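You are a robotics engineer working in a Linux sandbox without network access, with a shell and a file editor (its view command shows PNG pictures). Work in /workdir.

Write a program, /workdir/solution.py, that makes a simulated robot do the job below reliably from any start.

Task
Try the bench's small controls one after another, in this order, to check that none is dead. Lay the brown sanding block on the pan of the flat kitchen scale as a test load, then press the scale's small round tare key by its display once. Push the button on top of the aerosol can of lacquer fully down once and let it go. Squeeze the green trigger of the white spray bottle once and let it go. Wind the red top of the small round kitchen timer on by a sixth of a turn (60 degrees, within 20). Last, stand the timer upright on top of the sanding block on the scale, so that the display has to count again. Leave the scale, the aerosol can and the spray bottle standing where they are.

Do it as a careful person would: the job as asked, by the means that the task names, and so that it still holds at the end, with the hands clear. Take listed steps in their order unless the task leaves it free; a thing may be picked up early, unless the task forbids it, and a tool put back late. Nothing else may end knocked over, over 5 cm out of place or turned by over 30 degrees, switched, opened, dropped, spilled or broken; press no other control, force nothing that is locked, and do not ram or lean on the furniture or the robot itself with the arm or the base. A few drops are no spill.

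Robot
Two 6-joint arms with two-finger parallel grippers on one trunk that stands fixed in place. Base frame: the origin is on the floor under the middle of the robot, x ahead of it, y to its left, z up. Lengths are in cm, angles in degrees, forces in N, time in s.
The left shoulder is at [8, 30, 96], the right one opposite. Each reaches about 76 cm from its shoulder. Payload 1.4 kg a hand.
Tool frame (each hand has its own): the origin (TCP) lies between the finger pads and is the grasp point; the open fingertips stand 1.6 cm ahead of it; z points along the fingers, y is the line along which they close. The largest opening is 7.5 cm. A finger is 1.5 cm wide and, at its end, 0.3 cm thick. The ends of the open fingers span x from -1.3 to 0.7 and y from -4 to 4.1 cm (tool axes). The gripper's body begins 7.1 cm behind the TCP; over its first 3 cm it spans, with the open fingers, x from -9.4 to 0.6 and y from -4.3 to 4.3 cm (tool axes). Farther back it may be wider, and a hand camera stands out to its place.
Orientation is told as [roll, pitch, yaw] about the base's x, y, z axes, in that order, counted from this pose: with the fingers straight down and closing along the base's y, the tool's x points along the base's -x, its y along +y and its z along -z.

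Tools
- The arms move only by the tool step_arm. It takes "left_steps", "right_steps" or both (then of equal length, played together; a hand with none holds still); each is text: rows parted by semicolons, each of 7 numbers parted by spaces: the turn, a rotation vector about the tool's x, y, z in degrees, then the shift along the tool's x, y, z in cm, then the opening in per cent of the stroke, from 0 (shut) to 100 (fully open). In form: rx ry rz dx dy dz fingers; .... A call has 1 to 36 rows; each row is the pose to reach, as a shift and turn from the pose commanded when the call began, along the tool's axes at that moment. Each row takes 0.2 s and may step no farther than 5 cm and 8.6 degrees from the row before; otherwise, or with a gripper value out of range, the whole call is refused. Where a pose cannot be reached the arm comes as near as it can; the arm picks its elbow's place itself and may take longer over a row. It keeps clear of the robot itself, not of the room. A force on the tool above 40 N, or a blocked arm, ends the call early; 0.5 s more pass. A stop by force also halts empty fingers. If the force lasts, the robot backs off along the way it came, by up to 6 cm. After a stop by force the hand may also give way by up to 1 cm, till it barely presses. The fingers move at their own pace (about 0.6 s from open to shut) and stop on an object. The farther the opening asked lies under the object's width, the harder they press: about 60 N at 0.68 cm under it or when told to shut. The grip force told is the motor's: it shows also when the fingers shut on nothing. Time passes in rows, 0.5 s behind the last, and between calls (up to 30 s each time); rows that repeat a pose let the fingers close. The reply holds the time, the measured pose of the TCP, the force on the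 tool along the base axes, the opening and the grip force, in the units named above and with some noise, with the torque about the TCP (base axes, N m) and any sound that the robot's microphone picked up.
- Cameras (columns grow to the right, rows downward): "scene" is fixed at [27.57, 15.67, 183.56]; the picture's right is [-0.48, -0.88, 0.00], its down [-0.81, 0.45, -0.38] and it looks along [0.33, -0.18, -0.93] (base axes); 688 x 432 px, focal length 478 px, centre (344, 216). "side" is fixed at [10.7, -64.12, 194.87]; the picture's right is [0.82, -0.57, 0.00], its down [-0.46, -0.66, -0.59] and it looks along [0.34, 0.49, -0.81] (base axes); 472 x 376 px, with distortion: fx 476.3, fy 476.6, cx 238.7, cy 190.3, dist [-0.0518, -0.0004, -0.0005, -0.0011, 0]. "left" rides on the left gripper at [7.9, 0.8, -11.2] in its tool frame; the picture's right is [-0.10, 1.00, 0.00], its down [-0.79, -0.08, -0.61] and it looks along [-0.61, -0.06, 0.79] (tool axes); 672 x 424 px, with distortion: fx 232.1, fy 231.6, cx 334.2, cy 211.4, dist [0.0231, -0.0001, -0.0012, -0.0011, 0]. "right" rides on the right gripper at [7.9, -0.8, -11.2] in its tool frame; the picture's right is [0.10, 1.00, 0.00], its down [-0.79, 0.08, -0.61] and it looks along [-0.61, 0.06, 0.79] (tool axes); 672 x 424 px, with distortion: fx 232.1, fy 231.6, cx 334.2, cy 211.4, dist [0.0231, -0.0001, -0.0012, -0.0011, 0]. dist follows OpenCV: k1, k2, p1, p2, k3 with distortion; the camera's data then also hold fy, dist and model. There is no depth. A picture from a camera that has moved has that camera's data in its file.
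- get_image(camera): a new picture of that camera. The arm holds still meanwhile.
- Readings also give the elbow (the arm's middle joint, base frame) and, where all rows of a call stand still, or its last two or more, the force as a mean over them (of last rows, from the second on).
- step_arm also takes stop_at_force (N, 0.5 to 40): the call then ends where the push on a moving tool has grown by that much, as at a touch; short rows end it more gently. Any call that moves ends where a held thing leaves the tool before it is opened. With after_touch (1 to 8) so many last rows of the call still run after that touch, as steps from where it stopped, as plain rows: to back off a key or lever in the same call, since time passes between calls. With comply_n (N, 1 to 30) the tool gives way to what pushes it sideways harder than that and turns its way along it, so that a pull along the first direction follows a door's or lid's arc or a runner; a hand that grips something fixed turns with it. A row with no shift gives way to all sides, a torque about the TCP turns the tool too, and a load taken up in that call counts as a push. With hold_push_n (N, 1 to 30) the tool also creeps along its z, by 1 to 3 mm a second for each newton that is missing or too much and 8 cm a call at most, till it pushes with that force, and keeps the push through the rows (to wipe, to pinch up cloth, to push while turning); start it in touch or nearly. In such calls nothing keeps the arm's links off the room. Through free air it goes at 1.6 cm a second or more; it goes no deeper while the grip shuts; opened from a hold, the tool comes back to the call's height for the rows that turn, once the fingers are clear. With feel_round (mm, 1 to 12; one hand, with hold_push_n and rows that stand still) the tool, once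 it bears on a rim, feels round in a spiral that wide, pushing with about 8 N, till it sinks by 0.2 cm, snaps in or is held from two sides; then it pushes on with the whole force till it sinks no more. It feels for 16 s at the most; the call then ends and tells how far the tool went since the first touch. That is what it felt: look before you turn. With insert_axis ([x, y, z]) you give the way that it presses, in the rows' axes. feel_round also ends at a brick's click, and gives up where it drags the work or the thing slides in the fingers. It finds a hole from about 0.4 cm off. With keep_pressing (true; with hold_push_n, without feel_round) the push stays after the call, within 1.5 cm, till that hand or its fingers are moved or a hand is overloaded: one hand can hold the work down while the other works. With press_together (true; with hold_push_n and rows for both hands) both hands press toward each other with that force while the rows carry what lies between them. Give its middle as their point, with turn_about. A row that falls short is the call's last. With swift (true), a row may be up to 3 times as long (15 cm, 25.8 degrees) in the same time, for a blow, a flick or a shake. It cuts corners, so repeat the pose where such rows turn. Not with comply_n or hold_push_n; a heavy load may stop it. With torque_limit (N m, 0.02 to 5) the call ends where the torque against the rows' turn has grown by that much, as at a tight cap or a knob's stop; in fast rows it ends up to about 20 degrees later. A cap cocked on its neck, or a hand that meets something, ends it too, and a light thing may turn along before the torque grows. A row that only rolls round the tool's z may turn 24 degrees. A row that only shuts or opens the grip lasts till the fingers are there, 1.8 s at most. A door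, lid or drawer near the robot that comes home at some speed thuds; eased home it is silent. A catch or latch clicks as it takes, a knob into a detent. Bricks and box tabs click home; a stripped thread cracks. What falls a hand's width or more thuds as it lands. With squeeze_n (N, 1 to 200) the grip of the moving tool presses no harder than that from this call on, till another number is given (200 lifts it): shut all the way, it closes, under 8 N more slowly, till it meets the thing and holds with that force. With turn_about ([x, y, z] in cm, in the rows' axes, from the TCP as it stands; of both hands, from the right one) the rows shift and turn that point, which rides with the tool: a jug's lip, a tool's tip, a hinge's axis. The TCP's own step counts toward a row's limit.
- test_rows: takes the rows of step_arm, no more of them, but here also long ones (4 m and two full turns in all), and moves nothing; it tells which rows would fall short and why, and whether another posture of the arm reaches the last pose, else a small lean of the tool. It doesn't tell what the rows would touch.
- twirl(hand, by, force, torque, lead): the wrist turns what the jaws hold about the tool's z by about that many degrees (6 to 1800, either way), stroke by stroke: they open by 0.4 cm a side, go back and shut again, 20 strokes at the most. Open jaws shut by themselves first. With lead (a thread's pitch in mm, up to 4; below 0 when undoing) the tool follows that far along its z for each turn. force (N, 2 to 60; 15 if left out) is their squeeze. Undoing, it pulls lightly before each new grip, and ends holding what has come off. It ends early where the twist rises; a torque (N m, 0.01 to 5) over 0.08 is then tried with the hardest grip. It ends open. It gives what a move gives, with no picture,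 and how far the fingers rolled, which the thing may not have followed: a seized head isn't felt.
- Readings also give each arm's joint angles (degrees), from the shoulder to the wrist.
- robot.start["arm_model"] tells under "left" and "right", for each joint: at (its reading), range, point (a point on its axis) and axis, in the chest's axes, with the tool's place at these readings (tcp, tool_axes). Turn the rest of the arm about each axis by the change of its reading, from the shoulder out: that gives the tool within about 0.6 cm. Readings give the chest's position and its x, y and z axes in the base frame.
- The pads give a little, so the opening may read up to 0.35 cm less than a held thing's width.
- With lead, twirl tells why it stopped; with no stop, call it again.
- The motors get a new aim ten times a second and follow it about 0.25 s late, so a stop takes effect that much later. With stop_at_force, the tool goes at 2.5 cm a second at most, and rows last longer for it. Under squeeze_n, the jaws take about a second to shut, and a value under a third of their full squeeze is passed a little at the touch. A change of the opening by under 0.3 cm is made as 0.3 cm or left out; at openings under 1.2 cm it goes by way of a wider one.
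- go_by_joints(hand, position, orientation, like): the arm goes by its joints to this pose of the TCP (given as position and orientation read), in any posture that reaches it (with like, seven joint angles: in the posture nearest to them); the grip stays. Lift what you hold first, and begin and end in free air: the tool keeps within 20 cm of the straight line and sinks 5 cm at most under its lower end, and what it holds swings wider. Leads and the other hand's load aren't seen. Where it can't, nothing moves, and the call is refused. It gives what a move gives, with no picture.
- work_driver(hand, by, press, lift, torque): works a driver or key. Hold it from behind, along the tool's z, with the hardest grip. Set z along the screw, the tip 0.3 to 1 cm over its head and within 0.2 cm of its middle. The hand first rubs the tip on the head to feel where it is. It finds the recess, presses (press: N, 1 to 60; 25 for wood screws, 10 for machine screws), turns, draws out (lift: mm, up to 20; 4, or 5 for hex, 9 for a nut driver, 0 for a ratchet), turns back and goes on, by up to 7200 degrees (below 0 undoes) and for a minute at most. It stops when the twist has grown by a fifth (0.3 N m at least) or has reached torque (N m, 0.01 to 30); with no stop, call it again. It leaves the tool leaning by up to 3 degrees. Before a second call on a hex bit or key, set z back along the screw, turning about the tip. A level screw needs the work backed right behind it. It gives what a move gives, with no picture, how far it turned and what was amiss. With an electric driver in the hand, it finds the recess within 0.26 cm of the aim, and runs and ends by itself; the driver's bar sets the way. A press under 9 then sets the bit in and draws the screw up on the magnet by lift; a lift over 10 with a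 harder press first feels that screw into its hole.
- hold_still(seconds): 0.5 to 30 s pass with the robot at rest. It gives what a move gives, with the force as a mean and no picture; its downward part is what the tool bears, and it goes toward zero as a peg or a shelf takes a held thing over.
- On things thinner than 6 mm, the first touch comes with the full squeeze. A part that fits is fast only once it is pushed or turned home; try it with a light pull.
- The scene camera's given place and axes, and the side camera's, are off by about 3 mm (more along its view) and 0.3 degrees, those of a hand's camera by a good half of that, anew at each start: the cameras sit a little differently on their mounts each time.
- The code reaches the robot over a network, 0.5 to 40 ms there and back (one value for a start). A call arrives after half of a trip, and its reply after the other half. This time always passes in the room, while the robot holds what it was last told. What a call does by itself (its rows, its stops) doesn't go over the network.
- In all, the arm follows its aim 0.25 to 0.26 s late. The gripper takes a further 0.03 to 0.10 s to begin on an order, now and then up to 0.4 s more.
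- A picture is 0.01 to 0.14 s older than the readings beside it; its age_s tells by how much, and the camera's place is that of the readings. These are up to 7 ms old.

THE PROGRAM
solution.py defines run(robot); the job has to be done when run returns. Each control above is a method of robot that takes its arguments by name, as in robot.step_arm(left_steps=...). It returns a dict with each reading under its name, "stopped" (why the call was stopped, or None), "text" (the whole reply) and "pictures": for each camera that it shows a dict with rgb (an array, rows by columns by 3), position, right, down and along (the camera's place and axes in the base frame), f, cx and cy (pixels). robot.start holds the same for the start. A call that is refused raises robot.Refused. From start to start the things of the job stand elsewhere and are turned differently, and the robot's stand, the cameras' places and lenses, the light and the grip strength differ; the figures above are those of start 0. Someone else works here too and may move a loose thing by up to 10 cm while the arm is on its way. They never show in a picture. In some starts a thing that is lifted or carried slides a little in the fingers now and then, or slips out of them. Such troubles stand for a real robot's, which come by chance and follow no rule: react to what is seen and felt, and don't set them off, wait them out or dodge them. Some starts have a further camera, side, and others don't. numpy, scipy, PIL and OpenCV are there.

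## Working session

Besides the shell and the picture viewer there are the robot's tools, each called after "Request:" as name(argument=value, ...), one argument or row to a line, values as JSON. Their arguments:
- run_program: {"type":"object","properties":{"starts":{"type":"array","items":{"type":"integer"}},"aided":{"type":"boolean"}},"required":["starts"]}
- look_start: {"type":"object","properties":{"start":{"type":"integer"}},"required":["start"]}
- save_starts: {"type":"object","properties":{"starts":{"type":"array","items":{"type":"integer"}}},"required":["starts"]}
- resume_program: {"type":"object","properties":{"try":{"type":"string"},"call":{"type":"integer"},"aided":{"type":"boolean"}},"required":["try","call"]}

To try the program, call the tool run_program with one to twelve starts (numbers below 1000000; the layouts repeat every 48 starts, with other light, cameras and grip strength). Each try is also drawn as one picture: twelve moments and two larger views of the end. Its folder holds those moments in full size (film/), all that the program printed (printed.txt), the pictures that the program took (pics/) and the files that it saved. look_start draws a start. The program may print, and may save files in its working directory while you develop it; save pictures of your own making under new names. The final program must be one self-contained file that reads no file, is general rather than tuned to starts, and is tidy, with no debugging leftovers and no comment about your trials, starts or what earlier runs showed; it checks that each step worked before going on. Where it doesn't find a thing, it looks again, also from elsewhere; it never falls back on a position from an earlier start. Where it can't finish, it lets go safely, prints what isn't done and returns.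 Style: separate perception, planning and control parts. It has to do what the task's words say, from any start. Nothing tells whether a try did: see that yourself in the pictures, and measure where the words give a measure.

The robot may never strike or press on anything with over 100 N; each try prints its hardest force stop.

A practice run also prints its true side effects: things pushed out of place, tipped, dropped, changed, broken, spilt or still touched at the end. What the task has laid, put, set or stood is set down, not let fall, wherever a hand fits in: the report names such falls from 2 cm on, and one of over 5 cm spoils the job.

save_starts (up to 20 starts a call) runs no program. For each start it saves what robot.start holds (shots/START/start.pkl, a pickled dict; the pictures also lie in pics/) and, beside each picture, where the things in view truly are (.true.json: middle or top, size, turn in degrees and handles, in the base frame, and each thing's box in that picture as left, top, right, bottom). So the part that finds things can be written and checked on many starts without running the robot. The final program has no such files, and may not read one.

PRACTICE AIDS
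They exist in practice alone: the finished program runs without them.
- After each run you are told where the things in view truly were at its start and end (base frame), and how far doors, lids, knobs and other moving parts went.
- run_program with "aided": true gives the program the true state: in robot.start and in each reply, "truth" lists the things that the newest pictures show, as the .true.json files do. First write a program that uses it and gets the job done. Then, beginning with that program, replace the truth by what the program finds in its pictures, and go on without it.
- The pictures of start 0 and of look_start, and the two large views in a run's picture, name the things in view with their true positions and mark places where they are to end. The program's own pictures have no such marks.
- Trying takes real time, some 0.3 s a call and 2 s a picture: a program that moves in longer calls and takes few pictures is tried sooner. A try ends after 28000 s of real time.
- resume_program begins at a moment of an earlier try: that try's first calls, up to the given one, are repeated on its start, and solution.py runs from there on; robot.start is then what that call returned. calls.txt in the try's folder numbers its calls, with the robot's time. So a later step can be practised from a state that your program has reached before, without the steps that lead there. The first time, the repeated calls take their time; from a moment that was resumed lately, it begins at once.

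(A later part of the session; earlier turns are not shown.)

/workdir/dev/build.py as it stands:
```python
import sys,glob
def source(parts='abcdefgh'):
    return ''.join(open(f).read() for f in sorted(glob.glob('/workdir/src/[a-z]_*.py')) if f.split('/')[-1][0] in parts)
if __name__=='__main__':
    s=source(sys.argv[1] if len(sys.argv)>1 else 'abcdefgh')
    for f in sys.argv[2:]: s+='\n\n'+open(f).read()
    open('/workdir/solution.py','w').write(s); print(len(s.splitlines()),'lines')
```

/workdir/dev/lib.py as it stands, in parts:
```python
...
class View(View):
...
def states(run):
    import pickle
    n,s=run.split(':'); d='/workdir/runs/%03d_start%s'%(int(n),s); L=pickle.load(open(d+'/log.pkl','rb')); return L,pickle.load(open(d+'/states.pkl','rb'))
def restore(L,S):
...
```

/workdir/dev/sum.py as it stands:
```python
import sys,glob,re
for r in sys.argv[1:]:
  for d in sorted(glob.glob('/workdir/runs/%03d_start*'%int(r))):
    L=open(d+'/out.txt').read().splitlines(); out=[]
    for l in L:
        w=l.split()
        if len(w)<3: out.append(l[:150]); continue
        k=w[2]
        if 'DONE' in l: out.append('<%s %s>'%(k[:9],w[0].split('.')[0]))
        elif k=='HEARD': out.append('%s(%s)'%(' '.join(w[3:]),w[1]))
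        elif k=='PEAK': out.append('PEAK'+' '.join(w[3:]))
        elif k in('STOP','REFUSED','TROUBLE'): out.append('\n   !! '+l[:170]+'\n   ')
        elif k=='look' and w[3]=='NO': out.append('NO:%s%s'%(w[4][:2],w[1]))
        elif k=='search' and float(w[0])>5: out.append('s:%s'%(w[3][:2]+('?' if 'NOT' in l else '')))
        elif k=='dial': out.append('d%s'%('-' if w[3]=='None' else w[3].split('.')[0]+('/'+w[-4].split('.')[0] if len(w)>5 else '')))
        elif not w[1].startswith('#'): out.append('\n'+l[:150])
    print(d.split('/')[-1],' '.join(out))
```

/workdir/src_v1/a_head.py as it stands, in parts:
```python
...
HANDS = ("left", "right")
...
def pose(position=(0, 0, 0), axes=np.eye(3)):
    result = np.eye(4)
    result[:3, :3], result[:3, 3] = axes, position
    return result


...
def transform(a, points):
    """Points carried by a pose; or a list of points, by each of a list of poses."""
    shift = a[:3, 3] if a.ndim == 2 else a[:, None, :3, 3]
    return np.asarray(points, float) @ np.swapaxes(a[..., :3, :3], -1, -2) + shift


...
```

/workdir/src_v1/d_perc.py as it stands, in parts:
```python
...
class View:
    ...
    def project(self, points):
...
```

```bash
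cd /workdir/dev; cat t21.py; grep -n "bottle\|bo(" ../runs/025_start21/out.txt | head -5; awk '/push_can/{f=1} f' ../runs/025_start21/out.txt | head -50 | cut -c1-200
```

```text
from lib import *
import sys,pickle
# replays a run's views with the present code, and draws some
ims=[]
for a in sys.argv[1:]:
    run,want=a.split('#'); want=[int(x) for x in want.split(',')]
    L,SS=states(run); arms={h:Arm(L[0][2],h) for h in HANDS}; places={}
    for S in SS:
        if S['i']>max(want): break
        E=restore(L,S)
        for h in HANDS: E.hands[h].arm=arms[h]
        for n,p in S['places'].items():
            if n not in places or np.linalg.norm(p[:3,3]-places[n][:3,3])>1.6: places[n]=p
        for n in set(places)-set(S['places']): del places[n]
        E.places=places; c=S['camera']
        if S['i'] in want:
            p=L[S['i']][2]['pictures'][c]; h=E.hands.get(c)
            ims.append(cv2.resize(draw(View(p,h.pose@E.mounts[c]) if h else View(p),E.occluders(),1,label=True),(672,424)))
        v=E.view(c)
        if S['i'] in want: ims.append(cv2.resize(draw(v,E.occluders(),1,label=True),(672,424))); print(a,h and h.arm.offsets)
cv2.imwrite('../out/z.png',np.vstack([np.hstack(ims[i:i+2]) for i in range(0,len(ims),2)])[...,::-1])
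6:  1.5 #3 search bottle bo(45.3,-25.9,80.0|5)
11:  1.5 #6 survey sc(50.2,0.5,80.0|0) bl(43.2,14.4,80.0|89) ti(59.4,27.9,80.0|0) ca(60.3,-17.7,80.0|0) bo(45.3,-25.6,80.0|5) st(43.3,25.4,80.0|0)
17: 13.0 #11 survey sc(50.4,0.4,80.0|0) bl(43.4,14.2,80.0|90) ti(59.5,27.9,80.0|0) ca(60.3,-17.6,80.0|0) bo(45.3,-25.6,80.0|5) st(43.3,25.3,80.0|0)
23: 19.3 #16 survey sc(49.9,0.1,80.0|0) bl(43.2,14.2,80.0|89) ti(59.8,28.0,80.0|0) ca(60.4,-17.7,80.0|0) bo(45.6,-25.9,80.0|6) st(43.3,25.3,80.0|0)
46: 55.7 #33 survey sc(49.5,-0.2,80.0|-1) ti(59.5,27.7,80.0|0) ca(60.1,-18.0,80.0|0) bo(45.1,-26.1,80.0|6) st(43.1,25.1,80.0|-1) bl(42.9,14.3,80.0|90)
199.2 #95 push_can ========== DONE
205.3 #96 follow r 1 (38.4,-28.2,99.4 az5 t85) lag [ 0.1 -0.2 -0.7 -0.3  0.8 -0.3]
207.7 #97 set_fingers (7.5,) 7.50 T bl[51.9, -0.1, 83.3]|-60,0 ti[59.2, 27.6, 81.7]|-100,0 0.0 -0.0 -0.0 -0.0
207.7 #98 view right bo0.07 d=[ 0.  0.  0. -0.  0. -0.]
207.7 #99 view scene sc0.99 ti0.80 ca0.68 bo0.67 st0.86 bl1.00
207.7 #100 view side sc0.97 ti0.64 ca0.60 bo0.65 st0.98 bl0.99
207.7 #100 search bottle bo(45.1,-26.0,80.0|5)
207.7 #100 look NO bo(45.1,-26.0,80.0|5)  T bl[51.9, -0.1, 83.3]|-60,0 ti[59.2, 27.6, 81.7]|-100,0 0.0 -0.0 -0.0 -0.0
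213.2 #101 follow r 1 (38.4,-28.2,99.4 az5 t85) lag [ 0.  -0.1 -0.6 -0.   0.7 -0.1]
213.2 #101 set_fingers (7.5,) 7.50 T bl[51.9, -0.1, 83.3]|-60,0 ti[59.2, 27.6, 81.7]|-100,0 0.0 -0.0 -0.0 -0.0
213.2 #102 view right bo0.07 d=[ 0.  0.  0.  0. -0. -0.]
213.2 #103 view scene sc0.99 ti0.81 ca0.68 bo0.68 st0.87 bl1.00
213.2 #104 view side sc0.97 ti0.66 ca0.59 bo0.64 st0.98 bl0.98
213.2 #104 search bottle bo(45.1,-26.0,80.0|5)
213.2 #104 look NO bo(45.1,-26.0,80.0|5)  T bl[51.9, -0.1, 83.3]|-60,0 ti[59.2, 27.6, 81.7]|-100,0 0.0 -0.0 -0.0 -0.0
218.7 #105 follow r 1 (38.4,-28.2,99.4 az5 t85) lag [ 0.  -0.2 -0.7 -0.   0.8 -0.3]
218.7 #105 set_fingers (7.5,) 7.50 T bl[51.9, -0.1, 83.3]|-60,0 ti[59.2, 27.6, 81.7]|-100,0 0.0 -0.0 -0.0 -0.0
218.7 #106 view right bo0.08 d=[0. 0. 0. 0. 0. 0.]
218.7 #107 view scene sc0.99 ti0.80 ca0.69 bo0.67 st0.88 bl1.00
218.7 #108 view side sc0.97 ti0.63 ca0.59 bo0.64 st0.98 bl0.99
218.7 #108 search bottle bo(45.2,-26.0,80.0|4)
218.7 #108 look NO bo(45.2,-26.0,80.0|4)  T bl[51.9, -0.1, 83.3]|-60,0 ti[59.2, 27.6, 81.7]|-100,0 0.0 -0.0 -0.0 -0.0
218.7 #108 TROUBLE Failure('cannot get a clear sight of the bottle') bl[51.9, -0.1, 83.3]|-60,0 ti[59.2, 27.6, 81.7]|-100,0 0.0 -0.0 -0.0 -0.0
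218.7 #108 set_fingers (7.5,) 7.50 T bl[51.9, -0.1, 83.3]|-60,0 ti[59.2, 27.6, 81.7]|-100,0 0.0 -0.0 -0.0 -0.0
226.2 #109 follow r 1 (32.0,-36.0,108.0 az22 t43) lag [ 0.1 -0.1 -0.2 -0.2  0.4 -0.2]
226.2 #110 view scene sc0.99 ti0.81 ca0.68 bo0.69 st0.88 bl1.00
226.2 #111 view side sc0.97 ti0.63 ca0.59 bo0.65 st0.98 bl0.98
226.2 #112 view left sc0.89 ti0.70 ca0.84 bo0.73 st0.71 bl0.97 d=[-0.1  0.1  0.2  0.2 -0.   0.3]
226.2 #113 view right sc0.76 ti0.90 ca0.51 bo0.85 st0.60 bl1.00 d=[ 0.6  0.8 -0.6  0.2 -0.1 -0.1]
226.2 #113 survey sc(49.9,-0.2,80.0|-1) ti(59.5,27.4,80.0|0) ca(60.1,-18.1,80.0|0) bo(45.5,-25.8,80.0|5) st(43.2,25.1,80.0|0) bl(51.8,-0.4,81.8|120)
231.8 #114 follow r 1 (38.8,-28.0,99.4 az5 t85) lag [ 0.  -0.2 -0.6 -0.2  0.9 -0.2]
231.8 #114 set_fingers (7.5,) 7.50 T bl[51.9, -0.1, 83.3]|-60,0 ti[59.2, 27.6, 81.7]|-100,0 0.0 -0.0 -0.0 -0.0
231.8 #115 view right bo0.17 d=[ 0.  0.  0. -0.  0. -0.]
231.8 #116 view scene sc0.99 ti0.80 ca0.68 bo0.63 st0.87 bl1.00
231.8 #117 view side sc0.97 ti0.63 ca0.59 bo0.63 st0.98 bl0.98
231.8 #117 search bottle bo(45.2,-26.0,80.0|4)
231.8 #117 look NO bo(45.2,-26.0,80.0|4)  T bl[51.9, -0.1, 83.3]|-60,0 ti[59.2, 27.6, 81.7]|-100,0 0.0 -0.0 -0.0 -0.0
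237.4 #118 follow r 1 (38.5,-28.0,99.4 az4 t85) lag [-0.  -0.1 -0.1 -0.1  0.2  0. ]
237.4 #118 set_fingers (7.5,) 7.50 T bl[51.9, -0.1, 83.3]|-60,0 ti[59.2, 27.6, 81.7]|-100,0 0.0 -0.0 -0.0 -0.0
237.4 #119 view right bo0.16 d=[ 0.  0.  0.  0. -0.  0.]
237.4 #120 view scene sc0.99 ti0.80 ca0.69 bo0.63 st0.85 bl1.00
237.4 #121 view side sc0.97 ti0.63 ca0.59 bo0.64 st0.98 bl0.99
237.4 #121 search bottle bo(45.2,-26.0,80.0|5)
237.4 #121 look NO bo(45.2,-26.0,80.0|5)  T bl[51.9, -0.1, 83.3]|-60,0 ti[59.2, 27.6, 81.7]|-100,0 0.0 -0.0 -0.0 -0.0
242.2 #122 follow r 1 (38.5,-28.2,99.4 az5 t85) lag [-0.1 -0.2 -0.3 -0.3  0.3 -0.1]
242.2 #122 set_fingers (7.5,) 7.50 T bl[51.9, -0.1, 83.3]|-60,0 ti[59.2, 27.6, 81.7]|-100,0 0.0 -0.0 -0.0 -0.0
242.2 #123 view right bo0.21 d=[ 0.  0.  0. -0. -0. -0.]
242.2 #124 view scene sc0.99 ti0.80 ca0.68 bo0.66 st0.87 bl1.00
242.2 #125 view side sc0.97 ti0.65 ca0.60 bo0.65 st0.98 bl0.98
242.2 #125 search bottle bo(45.2,-26.0,80.0|5)
```

```bash
cd /workdir/dev; export OMP_NUM_THREADS=1; time python3 t21.py '25:21#98,115'
```

```text
25:21#98,115 [ 0.02  0.01  0.09  7.2  -0.89  2.81]
25:21#98,115 [ 0.01  0.18  0.41  7.65 -0.92  2.65]
real	0m18.965s
user	0m18.649s
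sys	0m0.304s
```

View /workdir/out/z.png

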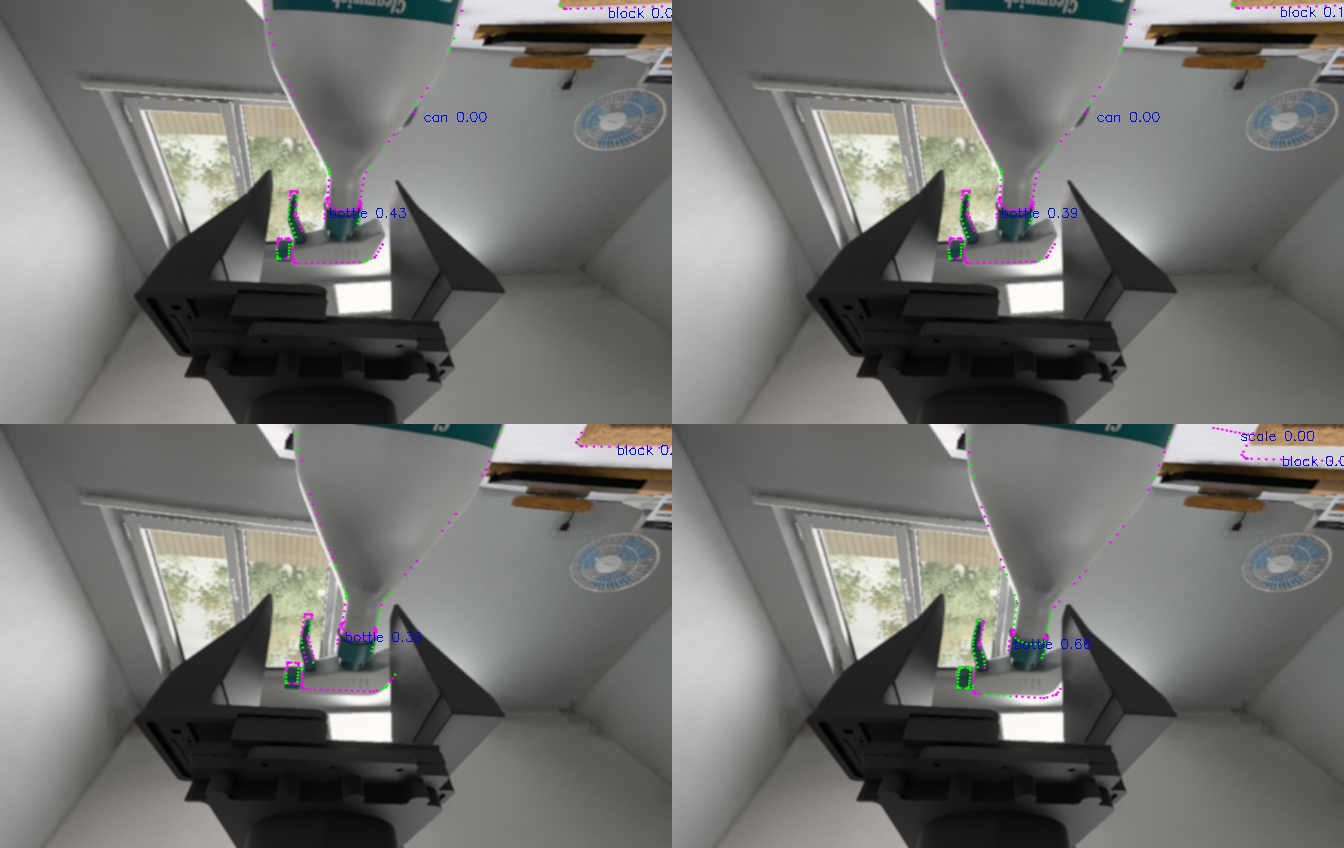

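```bash
cd /workdir/dev; export OMP_NUM_THREADS=1; cat > t25.py <<'E'
from lib import *
import sys,glob
# unwrap the bottle's side from registered hand views
ims=[]
for run in sys.argv[1:]:
    L,SS=states(run)
    for k,S in enumerate(SS):
        if S['wanted']=='bottle' and S['camera'] in HANDS and S['caller']=='look':
            nxt=SS[k+1]; c=S['camera']; p=L[S['i']][2]['pictures'][c]
            h=restore(L,S).hands[c]
            if 'shift' not in nxt['hands'][c]: pass
            h.arm.offsets=nxt['hands'][c]['offsets']
            v=View(p,h.pose@S['mounts'][c]); pl=nxt['places']['bottle']
            ang=np.radians(np.arange(0,360,1.)); z=np.arange(14,-0.01,-.05)
            P=np.stack([np.outer(z*0+1,2.85*np.cos(ang)),np.outer(z*0+1,5.45*np.sin(ang)),np.outer(z,ang*0+1)],-1)
            uv=v.project(transform(pl,P)).astype(np.float32)
            im=cv2.remap(v.rgb,uv[...,0],uv[...,1],cv2.INTER_LINEAR)
            for zz in range(0,15,2): cv2.putText(im,str(zz),(0,int((14-zz)*20)+4),0,.35,(255,0,0)); im[min(280,(14-zz)*20),::4]=(255,0,0)
            im[::4,::30]=(255,255,0)
            ims.append(im); break
while len(ims)%3: ims.append(ims[0]*0)
cv2.imwrite('../out/z.png',np.vstack([np.hstack(ims[i:i+3]) for i in range(0,len(ims),3)])[...,::-1])
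E
python3 t25.py 25:6 25:9 25:10 25:11 25:15 25:16 25:17 25:18 25:19
```

```text
(no output)
```

View /workdir/out/z.png

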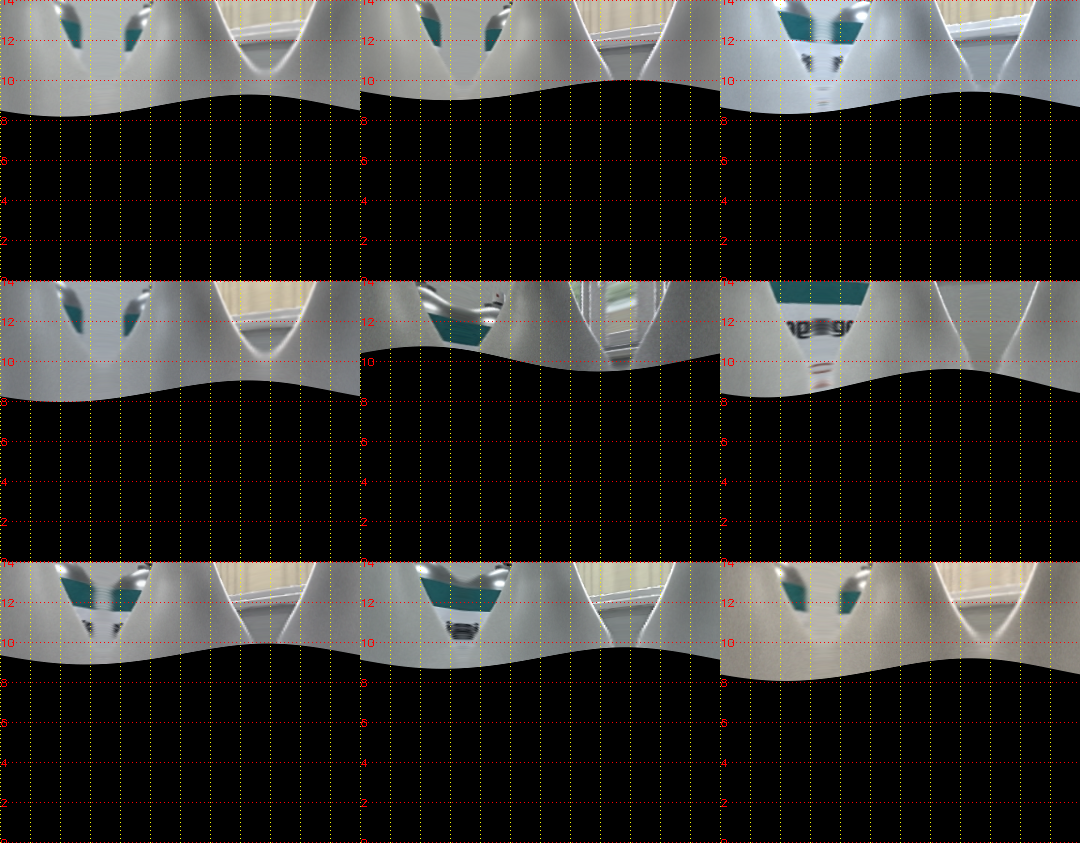

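```bash
cd /workdir/dev; python3 sum.py 25 | cut -c1-420; awk '/set_fingers \(0,\)/{f=1} /lay_block/{exit} f' ../runs/025_start11/out.txt | cut -c1-170 | head -50
```

```text
025_start10 <lay_block 52> click(#38) <press_tar 79> 
   !!  92.4 #44 STOP stopped in row 16 (right hand): the arm was blocked (hand on something outside); the commanded pose is now the measured one
    click(#44) PEAK[0.0, 0.1, -0.3] -0.0 [ 0.08 -0.07 0.25 0.17 -0.21 -0.1 ] 
   !!  93.2 #45 TROUBLE Failure('the right arm was stopped (stopped in row 16 (right hand): the arm was blocked (hand on something outside); the commanded pose is now the measu
    <push_can 103> click(#58) <squeeze_t 126> s:ti NO:ti#71 d- d- d- d- d- d- d- d- d59/-0 d- d35/32 d- d2/62 <wind_time 329> <stand_tim 371>
025_start11 
   !!  43.2 #25 TROUBLE Failure('the pose is out of reach') bl[57.1, -5.0, 84.0]|150,6 ti[57.1, 23.1, 81.7]|43,0 0.0 -0.0 -0.0 -0.0
    s:bo s:bl NO:bl#41 <lay_block 110> click(#67) <press_tar 138> 
   !! 151.3 #73 STOP stopped in row 16 (right hand): the arm was blocked (hand on something outside); the commanded pose is now the measured one
    click(#73) PEAK[2.1, 0.0, -0.1] -0.0 [ 0.06 -0.01 0.25 0.05 -0.19 -0.1 ] 
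   !! 152.0 #74 TROUBLE Failure('the right arm was stopped (stopped in row 16 (right hand): the arm was blocked (hand on something outside); the commanded pose is now the measu
    <push_can 161> click(#89) <squeeze_t 185> d- d- d- d- d- d3/0 d- d38/34 d- d3/61 <wind_time 320> <stand_tim 363>
025_start15 <lay_block 56> click(#36) <press_tar 73> 
   !! 116.7 #64 STOP stopped in row 17 (left hand): the arm was blocked (hand on something outside); the commanded pose is now the measured one
    click(#64) PEAK[4.2, -3.7, 0.8] -0.0 [ 0.1 -0.07 -0.14 0.08 -0.06 -0. ] 
   !! 117.5 #65 TROUBLE Failure('the left arm was stopped (stopped in row 17 (left hand): the arm was blocked (hand on something outside); the commanded pose is now the measure
    <push_can 127> click(#81) <squeeze_t 157> s:ti NO:ti#92 d- d- d- d- d59/0 d- d35/32 d- d3/63 <wind_time 295> <stand_tim 335>
025_start16 s:sc <lay_block 61> click(#39) <press_tar 81> 
   !!  94.6 #45 STOP stopped in row 16 (right hand): the arm was blocked (hand on something outside); the commanded pose is now the measured one
    click(#45) PEAK[-0.5, 0.3, -0.4] -0.0 [ 0.02 0. 0.13 0.03 -0.1 0. ] 
   !!  95.3 #46 TROUBLE Failure('the right arm was stopped (stopped in row 16 (right hand): the arm was blocked (hand on something outside); the commanded pose is now the measu
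    <push_can 105> click(#60) <squeeze_t 129> d59/0 d- d35/33 d- d4/64 <wind_time 194> s:ca <stand_tim 238>
025_start17 s:sc NO:sc#26 <lay_block 58> click(#39) <press_tar 85> 
   !!  98.2 #45 STOP stopped in row 16 (right hand): the arm was blocked (hand on something outside); the commanded pose is now the measured one
    click(#45) PEAK[-4.9, -1.8, 0.1] -0.0 [-0.02 0.12 0.15 0.03 -0.09 0.1 ] 
   !!  98.9 #46 TROUBLE Failure('the right arm was stopped (stopped in row 16 (right hand): the arm was blocked (hand on something outside); the commanded pose is now the measu
    <push_can 109> click(#58) <squeeze_t 130> d- d- d- d- d59/0 d- d33/33 d- d9/66 <wind_time 270> <stand_tim 315>
025_start18 <lay_block 54> click(#39) <press_tar 76> 
   !!  89.6 #45 STOP stopped in row 16 (right hand): the arm was blocked (hand on something outside); the commanded pose is now the measured one
    click(#45) PEAK[0.2, 0.1, 0.2] -0.0 [ 0.01 0. 0.14 0.04 -0.09 0. ] 
   !!  90.3 #46 TROUBLE Failure('the right arm was stopped (stopped in row 16 (right hand): the arm was blocked (hand on something outside); the commanded pose is now the measu
    <push_can 100> click(#60) <squeeze_t 123> d56/0 d30/34 d33/33 d7/67 <wind_time 176> <stand_tim 217>
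025_start19 <lay_block 53> click(#35) <press_tar 73> 
   !!  86.7 #41 STOP stopped in row 17 (right hand): the arm was blocked (hand on something outside); the commanded pose is now the measured one
    click(#41) PEAK[4.0, 1.5, 1.4] -0.0 [ 0.09 -0.1 0.29 0.07 -0.19 -0.2 ] 
   !!  87.5 #42 TROUBLE Failure('the right arm was stopped (stopped in row 17 (right hand): the arm was blocked (hand on something outside); the commanded pose is now the measu
    <push_can 98> click(#56) <squeeze_t 120> d- d- d- d- d- d- d0/0 d- d32/33 d- d8/65 <wind_time 283> <stand_tim 321>
025_start21 
   !!  42.2 #25 STOP stopped in row 6 (right hand): the held thing left the tool; the commanded pose is now the measured one
    
   !!  42.9 #26 TROUBLE Failure('the right arm was stopped (stopped in row 6 (right hand): the held thing left the tool; the commanded pose is now the measured one)') bl[42.9, 
    s:bl NO:bl#43 s:st <lay_block 125> click(#72) <press_tar 152> s:bo 
   !! 187.7 #88 STOP stopped in row 17 (left hand): the arm was blocked (hand on something outside); the commanded pose is now the measured one
    click(#88) PEAK[4.7, -3.9, 0.7] -0.0 [ 0.2 0.02 -0.11 -0.08 0.06 0.2 ] 
   !! 188.5 #89 TROUBLE Failure('the left arm was stopped (stopped in row 17 (left hand): the arm was blocked (hand on something outside); the commanded pose is now the measure
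    <push_can 199> s:bo NO:bo#100 s:bo NO:bo#104 s:bo NO:bo#108 
   !! 218.7 #108 TROUBLE Failure('cannot get a clear sight of the bottle') bl[51.9, -0.1, 83.3]|-60,0 ti[59.2, 27.6, 81.7]|-100,0 0.0 -0.0 -0.0 -0.0
    s:bo NO:bo#117 s:bo NO:bo#121 s:bo NO:bo#125 
   !! 242.2 #125 TROUBLE Failure('cannot get a clear sight of the bottle') bl[51.9, -0.1, 83.3]|-60,0 ti[59.2, 27.6, 81.7]|-100,0 0.0 -0.0 -0.0 -0.0
    s:bo NO:bo#134 s:bo NO:bo#138 s:bo NO:bo#142 
   !! 268.1 #142 TROUBLE Failure('cannot get a clear sight of the bottle') bl[51.9, -0.1, 83.3]|-60,0 ti[59.2, 27.6, 81.7]|-100,0 0.0 -0.0 -0.0 -0.0
    s:bo NO:bo#151 s:bo NO:bo#155 s:bo NO:bo#159 
   !! 294.6 #159 TROUBLE Failure('cannot get a clear sight of the bottle') bl[51.9, -0.1, 83.3]|-60,0 ti[59.2, 27.6, 81.7]|-100,0 0.0 -0.0 -0.0 -0.0
    s:bo NO:bo#168 s:bo NO:bo#172 s:bo NO:bo#176 
   !! 320.3 #176 TROUBLE Failure('cannot get a clear sight of the bottle') bl[51.9, -0.1, 83.3]|-60,0 ti[59.2, 27.6, 81.7]|-100,0 0.0 -0.0 -0.0 -0.0
   
025_start22 <lay_block 54> click(#35) <press_tar 71> 
   !!  83.8 #41 STOP stopped in row 16 (right hand): the arm was blocked (hand on something outside); the commanded pose is now the measured one
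    click(#41) PEAK[1.2, -0.5, -1.0] -0.0 [ 0.02 0.02 0.15 -0.06 -0.06 0.1 ] 
   !!  84.5 #42 TROUBLE Failure('the right arm was stopped (stopped in row 16 (right hand): the arm was blocked (hand on something outside); the commanded pose is now the measu
    <push_can 94> click(#54) <squeeze_t 115> d0/0 d38/36 d32/34 d6/68 <wind_time 180> <stand_tim 224>
025_start23 <lay_block 53> click(#39) <press_tar 81> 
   !!  93.9 #45 STOP stopped in row 16 (right hand): the arm was blocked (hand on something outside); the commanded pose is now the measured one
    click(#45) PEAK[4.3, 0.8, 0.9] -0.0 [-0.02 -0.03 -0.07 -0.09 0.28 -0.1 ] 
   !!  94.7 #46 TROUBLE Failure('the right arm was stopped (stopped in row 16 (right hand): the arm was blocked (hand on something outside); the commanded pose is now the measu
    <push_can 105> click(#60) <squeeze_t 128> d- d- d- d- d- d- d- d- d- d- d- d- d- d- d- d- d- d- d- d- d- d- d59/0 d- d13/13 d- d28/27 d46/46 d41/45 d59/62 <wind_time 514> s:bo <stand_tim 569>
025_start6 s:bo <lay_block 58> click(#43) <press_tar 89> 
   !! 102.3 #49 STOP stopped in row 17 (right hand): the arm was blocked (hand on something outside); the commanded pose is now the measured one
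    click(#49) PEAK[1.9, 1.0, 3.3] -0.0 [ 0.04 0.08 0.28 0.01 -0.35 0. ] 
   !! 103.1 #50 TROUBLE Failure('the right arm was stopped (stopped in row 17 (right hand): the arm was blocked (hand on something outside); the commanded pose is now the measu
    <push_can 112> click(#62) <squeeze_t 133> d- d- d1/0 d33/34 d32/32 d5/66 <wind_time 214> 
   !! 232.0 #108 STOP stopped in row 10 (left hand): the held thing left the tool; the commanded pose is now the measured one
    
   !! 232.7 #109 TROUBLE Failure('the left arm was stopped (stopped in row 10 (left hand): the held thing left the tool; the commanded pose is now the measured one)') bl[57.4, 
    <stand_tim 283>
025_start9 <lay_block 54> click(#42) <press_tar 83> 
   !!  96.4 #48 STOP stopped in row 16 (right hand): the arm was blocked (hand on something outside); the commanded pose is now the measured one
    click(#48) PEAK[6.1, 1.7, 0.3] -0.0 [-0.04 0.08 0.04 -0.1 0.28 0. ] 
   !!  97.1 #49 TROUBLE Failure('the right arm was stopped (stopped in row 16 (right hand): the arm was blocked (hand on something outside); the commanded pose is now the measu
    <push_can 107> click(#64) <squeeze_t 132> d1/0 d26/25 d25/23 d44/46 d43/45 d11/71 <wind_time 217> <stand_tim 262>
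 34.5 #21 set_fingers (0,) 6.08 T bl[46.3, 8.6, 81.5]|167,0 ti[57.1, 23.1, 81.7]|43,0 0.0 -0.0 -0.0 -0.0
 36.4 #22 follow l 1 (46.6,8.6,85.3 az-12 t40) lag [ 0.2 -0.1  0.1 -0.2 -0.4  0.1]
 41.9 #23 follow l 2 (57.2,-5.5,87.1 az-30 t40) lag [ 0.2 -0.1  0.4 -0.6 -0.5  0.3]
 43.2 #24 settle [-0.07  0.02 -0.15  0.05  0.21 -0.35]
 43.2 #25 view left sc0.93 ca0.50 bo0.35 bl0.70 d=[ 0.2  0.3 -0.   0.   0.   0.4] load bl(57.4,-5.3,82.4|149 lean5)
 43.2 #25 look ok sc(55.2,-5.1,80.0|0)  T bl[57.1, -5.0, 84.0]|150,6 ti[57.1, 23.1, 81.7]|43,0 0.0 -0.0 -0.0 -0.0
 43.2 #25 TROUBLE Failure('the pose is out of reach') bl[57.1, -5.0, 84.0]|150,6 ti[57.1, 23.1, 81.7]|43,0 0.0 -0.0 -0.0 -0.0
 45.4 #26 follow l 1 (57.3,-5.2,86.0 az-30 t40) lag [ 0.4 -0.3  0.2 -0.7 -1.1  0. ]
 47.5 #27 set_fingers (7.5,) 7.46 T bl[57.3, -5.2, 83.3]|150,0 ti[57.1, 23.1, 81.7]|43,0 0.0 -0.0 -0.0 -0.0
 50.9 #28 follow l 2 (55.0,-3.9,92.1 az-30 t40) lag [-0.3  0.2 -0.5  0.6  0.8 -0. ]
 57.2 #29 follow l 1 (32.0,36.0,108.0 az-22 t43) lag [-0.   0.2 -0.2  0.   0.5  0.2]
 57.2 #29 set_fingers (7.5,) 7.49 T bl[57.3, -5.2, 83.3]|150,0 ti[57.1, 23.1, 81.7]|43,0 0.0 -0.0 -0.0 -0.0
 57.2 #30 view scene sc0.94 ti0.80 ca0.72 bo0.68 st0.81 bl1.00
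 57.2 #31 view side sc0.97 ti0.74 ca0.78 bo0.82 st0.99 bl0.91
 57.2 #32 view left sc0.91 ti0.63 ca0.67 bo0.56 st0.65 bl0.63 d=[-0.  -0.3  0.1 -0.8 -0.2 -0.6]
 57.2 #33 view right sc0.89 ti0.92 ca0.58 bo0.87 st0.69 bl0.78 d=[ 0.   0.  -0.   0.  -0.1  0. ]
 57.2 #33 survey sc(55.0,-5.3,80.0|0) ti(57.6,23.0,80.0|0) ca(65.1,-23.2,80.0|0) bo(50.3,-31.3,80.0|0) st(48.2,20.0,80.0|179) bl(57.7,-5.5,81.6|150 lean7)
 66.4 #34 follow l 1 (54.8,-3.8,90.6 az-29 t47) lag [-0.1  0.1  0.1 -0.   0.3  0. ]
 66.4 #34 set_fingers (7.5,) 7.46 T bl[57.3, -5.2, 83.3]|150,0 ti[57.1, 23.1, 81.7]|43,0 0.0 -0.0 -0.0 -0.0
 66.4 #35 view left sc0.91 ca0.46 bo0.23 bl0.45 d=[ 0.3  0.2  0.2  1.  -0.7  0.4]
 66.4 #36 view scene sc0.91 ti0.77 ca0.72 bo0.68 st0.81 bl0.72
 66.4 #37 view side sc0.93 ti0.74 ca0.78 bo0.81 st0.98 bl0.91
 66.4 #37 search bottle bo(50.3,-31.2,80.0|0)
 66.4 #37 look ok bl(57.8,-5.5,81.6|151 lean6)  T bl[57.3, -5.2, 83.3]|150,0 ti[57.1, 23.1, 81.7]|43,0 0.0 -0.0 -0.0 -0.0
 78.3 #38 follow l 2 (57.5,-5.4,84.9 az-28 t46) lag [-0.  -0.   0.1  0.  -0.1  0.3]
 78.3 #38 settle [-0.01 -0.02  0.06  0.04 -0.05  0.26]
 78.3 #39 view left sc0.92 ca0.35 bo0.60 bl0.31 d=[-0.  -0.1 -0.1 -0.4  0.1  0. ]
 78.3 #40 view scene sc0.93 ti0.75 ca0.72 bo0.68 st0.81
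 78.3 #41 view side sc0.88 ti0.74 ca0.78 bo0.81 st0.99 bl0.90
 78.3 #41 search block bl(57.7,-5.4,81.8|149)
 78.3 #41 look NO bl(57.7,-5.4,81.8|149)  T bl[57.3, -5.2, 83.3]|150,0 ti[57.1, 23.1, 81.7]|43,0 0.0 -0.0 -0.0 -0.0
 84.1 #42 follow l 2 (54.9,-4.0,90.5 az-28 t47) lag [-0.2 -0.  -0.4  0.2  0.2 -0.2]
 86.0 #43 follow l 1 (55.3,-3.9,90.9 az-30 t45) lag [ 0.  -0.   0.2  0.  -0.3  0.1]
 86.0 #43 set_fingers (7.5,) 7.46 T bl[57.3, -5.2, 83.3]|150,0 ti[57.1, 23.1, 81.7]|43,0 0.0 -0.0 -0.0 -0.0
 86.0 #44 view left sc0.86 ca0.53 bo0.28 bl0.67 d=[-0.2 -0.  -0.   0.5  0.1  0.1]
 86.0 #44 look ok bl(57.7,-5.4,81.8|149)  T bl[57.3, -5.2, 83.3]|150,0 ti[57.1, 23.1, 81.7]|43,0 0.0 -0.0 -0.0 -0.0
 90.3 #45 follow l 2 (57.7,-5.4,85.0 az-30 t45) lag [ 0.1 -0.1  0.1 -0.2 -0.1  0.1]
 90.3 #45 settle [ 0.06 -0.08  0.06 -0.2  -0.14  0.14]
 90.3 #46 view left sc0.92 ca0.32 bo0.60 bl0.56 d=[ 0.2  0.   0.1 -0.5 -0.3  0.2]
 90.3 #46 look ok bl(57.7,-5.4,81.8|149)  T bl[57.3, -5.2, 83.3]|150,0 ti[57.1, 23.1, 81.7]|43,0 0.0 -0.0 -0.0 -0.0
 94.7 #49 settle [-0.02  0.11  0.06  0.14  0.12  0.17]
 94.7 #50 view left sc0.92 ca0.23 bo0.52 bl0.66 d=[ 0.   0.1 -0.2 -0.1  0.2  0. ]
 94.7 #50 look ok bl(57.7,-5.4,81.8|150)  T bl[57.3, -5.2, 83.3]|150,0 ti[57.1, 23.1, 81.7]|43,0 0.0 -0.0 -0.0 -0.0
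 97.8 #51 set_fingers (0,) 6.11 T bl[57.4, -5.1, 83.3]|150,0 ti[57.1, 23.1, 81.7]|43,0 0.0 -0.0 -0.0 -0.0
 99.7 #52 follow l 1 (57.7,-5.3,86.8 az-30 t44) lag [ 0.   0.  -0.1 -0.2 -0.1  0.2]
101.3 #53 follow l 1 (57.3,-5.0,87.0 az-29 t45) lag [ 0.1  0.  -0.2  0.1  0.3  0.1]
101.3 #53 settle [ 0.07  0.03 -0.21  0.11  0.28  0.15]
101.3 #54 view left sc0.94 bo0.60 bl0.65 d=[-0.1  0.  -0.1  0.2  0.1  0.1] load bl(57.1,-5.1,83.5|150)
101.3 #54 look ok sc(55.3,-5.2,80.0|0)  T bl[56.9, -4.8, 85.1]|150,0 ti[57.1, 23.1, 81.7]|43,0 0.0 -0.0 -0.0 -0.0
104.6 #55 follow l 2 (57.2,-5.0,84.6 az-29 t45) lag [ 0.1  0.1  0.2 -0.3 -0.4  0.1]
```

```bash
cd /workdir/dev; for r in 024_start3 025_start21 025_start6; do grep -B5 -A1 "left the tool; " ../runs/$r/out.txt | grep -v TROUBLE | cut -c1-190; echo; done; cat t4.py
```

```text
 30.3 #19 settle [ 0.13 -0.12  0.13 -0.16 -0.2  -0.13]
 30.3 #20 view left sc0.84 bl0.95 ti0.72 ca0.66 st0.75 d=[-0.  -0.1 -0.4  0.3 -0.4 -0.2]
 30.3 #20 look ok bl(46.7,10.6,80.0|-7)  T bl[46.5, 10.3, 81.5]|173,0 ti[63.6, 9.6, 81.7]|-100,0 0.0 -0.0 -0.0 -0.0
 33.2 #21 set_fingers (0,) 6.12 T bl[46.5, 10.1, 81.5]|173,0 ti[63.6, 9.6, 81.7]|-100,0 0.0 -0.0 -0.0 -0.0
 35.2 #22 follow l 1 (46.7,10.5,84.9 az-7 t40) lag [ 0.1 -0.   0.1 -0.1 -0.2 -0.1]
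 37.9 #23 STOP stopped in row 5 (left hand): the held thing left the tool; the commanded pose is now the measured one
 41.0 #25 set_fingers (7.5,) 7.49 T bl[47.9, 8.6, 81.5]|179,0 ti[63.6, 9.6, 81.7]|-100,0 0.0 -0.0 -0.0 -0.0

 34.6 #20 look ok bl(42.4,13.7,80.0|88)  T bl[43.0, 14.0, 81.5]|-90,0 ti[59.2, 27.6, 81.7]|-100,0 0.0 -0.0 -0.0 -0.0
 37.5 #22 settle [ 0.13 -0.06 -0.01  0.03 -0.22 -0.  ]
 37.5 #23 view right sc0.91 bl0.90 ti0.79 st0.67 d=[-0.2 -0.  -0.1 -0.1  0.4  0.2]
 37.5 #23 look ok bl(42.4,13.6,80.0|88)  T bl[43.0, 14.0, 81.5]|-90,0 ti[59.2, 27.6, 81.7]|-100,0 0.0 -0.0 -0.0 -0.0
 40.1 #24 set_fingers (0,) 6.12 T bl[43.1, 14.0, 81.5]|-90,0 ti[59.2, 27.6, 81.7]|-100,0 0.0 -0.0 -0.0 -0.0
 42.2 #25 STOP stopped in row 6 (right hand): the held thing left the tool; the commanded pose is now the measured one
 42.9 #26 set_fingers (7.5,) 7.50 T bl[42.9, 14.3, 81.5]|-89,0 ti[59.2, 27.6, 81.7]|-100,0 0.0 -0.0 -0.0 -0.0

224.6 #104 settle [ 0.   -0.04  0.27 -0.14 -0.12  0.06]
224.6 #105 view left sc0.96 ti0.72 ca0.59 bo0.56 bl0.90 d=[-0.  -0.   0.1  0.1 -0.1  0. ]
224.6 #105 look ok ti(61.0,15.4,80.0|0)  T bl[57.4, -4.9, 83.3]|-20,0 ti[61.0, 16.3, 81.7]|-85,0 65.3 -0.0 -0.0 -0.0
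227.4 #106 set_fingers (0,) 6.08 T bl[57.4, -4.9, 83.3]|-20,0 ti[60.9, 16.2, 81.7]|-85,0 65.3 -0.0 -0.0 -0.0
229.4 #107 follow l 1 (60.9,15.4,85.4 az-39 t40) lag [ 0.   0.1 -0.5  0.1  0.7  0.2]
232.0 #108 STOP stopped in row 10 (left hand): the held thing left the tool; the commanded pose is now the measured one
235.8 #110 set_fingers (7.5,) 7.47 T bl[57.4, -4.9, 83.3]|-20,0 ti[60.6, 11.4, 81.7]|-95,0 64.7 -0.0 -0.0 -0.0

from lib import *
import time
from multiprocessing import Pool
def desc(a,place):
    W=place@a.work; z=W[:3,2]; return '%s r%.1f az%d t%d'%(a.hand[0],a.rating,bearing(-W[:3,0]+z),np.degrees(np.arccos(-z[2])).round())
def one(s):
    st=load(s); arms={h:Arm(st,h) for h in HANDS}; P=true_places(truth(s)); t=time.time(); out=[str(s)]
    goals=turned_round(P['scale']@pose(PAN),10)
    a=plan_leg(arms,P,'block',goals); g=a.goal; out.append('B(%d,%d,%d) '%(*P['block'][:2,3],yaw_of(P['block']))+desc(a,P['block'])+' off%.1f>%d'%(abs(a.work[0,3]),yaw_of(g)))
    if a.rating<2:
        r,sp=plan_stopover(arms,P,'block',goals); out.append('stop %.1f'%r+('' if sp is None else '(%d,%d,%d)'%(*sp[0][:2,3],yaw_of(sp[0]))))
    P['block']=g
    for f,n in((plan_key,'scale'),(plan_button,'can'),(plan_trigger,'bottle')):
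        try: out.append(n[0]+' '+desc(f(arms,P),P[n]))
        except Failure as e: out.append(str(e))
    a=plan_winding(arms,P); turn=a.turn; out.append('W '+desc(a,P['timer'])+' %d'%turn)
    a=plan_leg(arms,P,'timer',alike('timer',P['block']@pose(UP*3))); out.append('T '+desc(a,P['timer'])+' z%.1f'%a.work[2,3])
    return ' | '.join(out)+' %.0fs'%(time.time()-t)
if __name__=='__main__':
    st=load(0)
    for h in HANDS: A=Arm(st,h); print(A.postures(PARKS[h]),A.slack(A.postures(PARKS[h])))
    for h,p in LOOKOUTS: A=Arm(st,h); print(A.postures(p),A.slack(A.postures(p)))
    for r in Pool(2).imap(one,range(48)): print(r)
```

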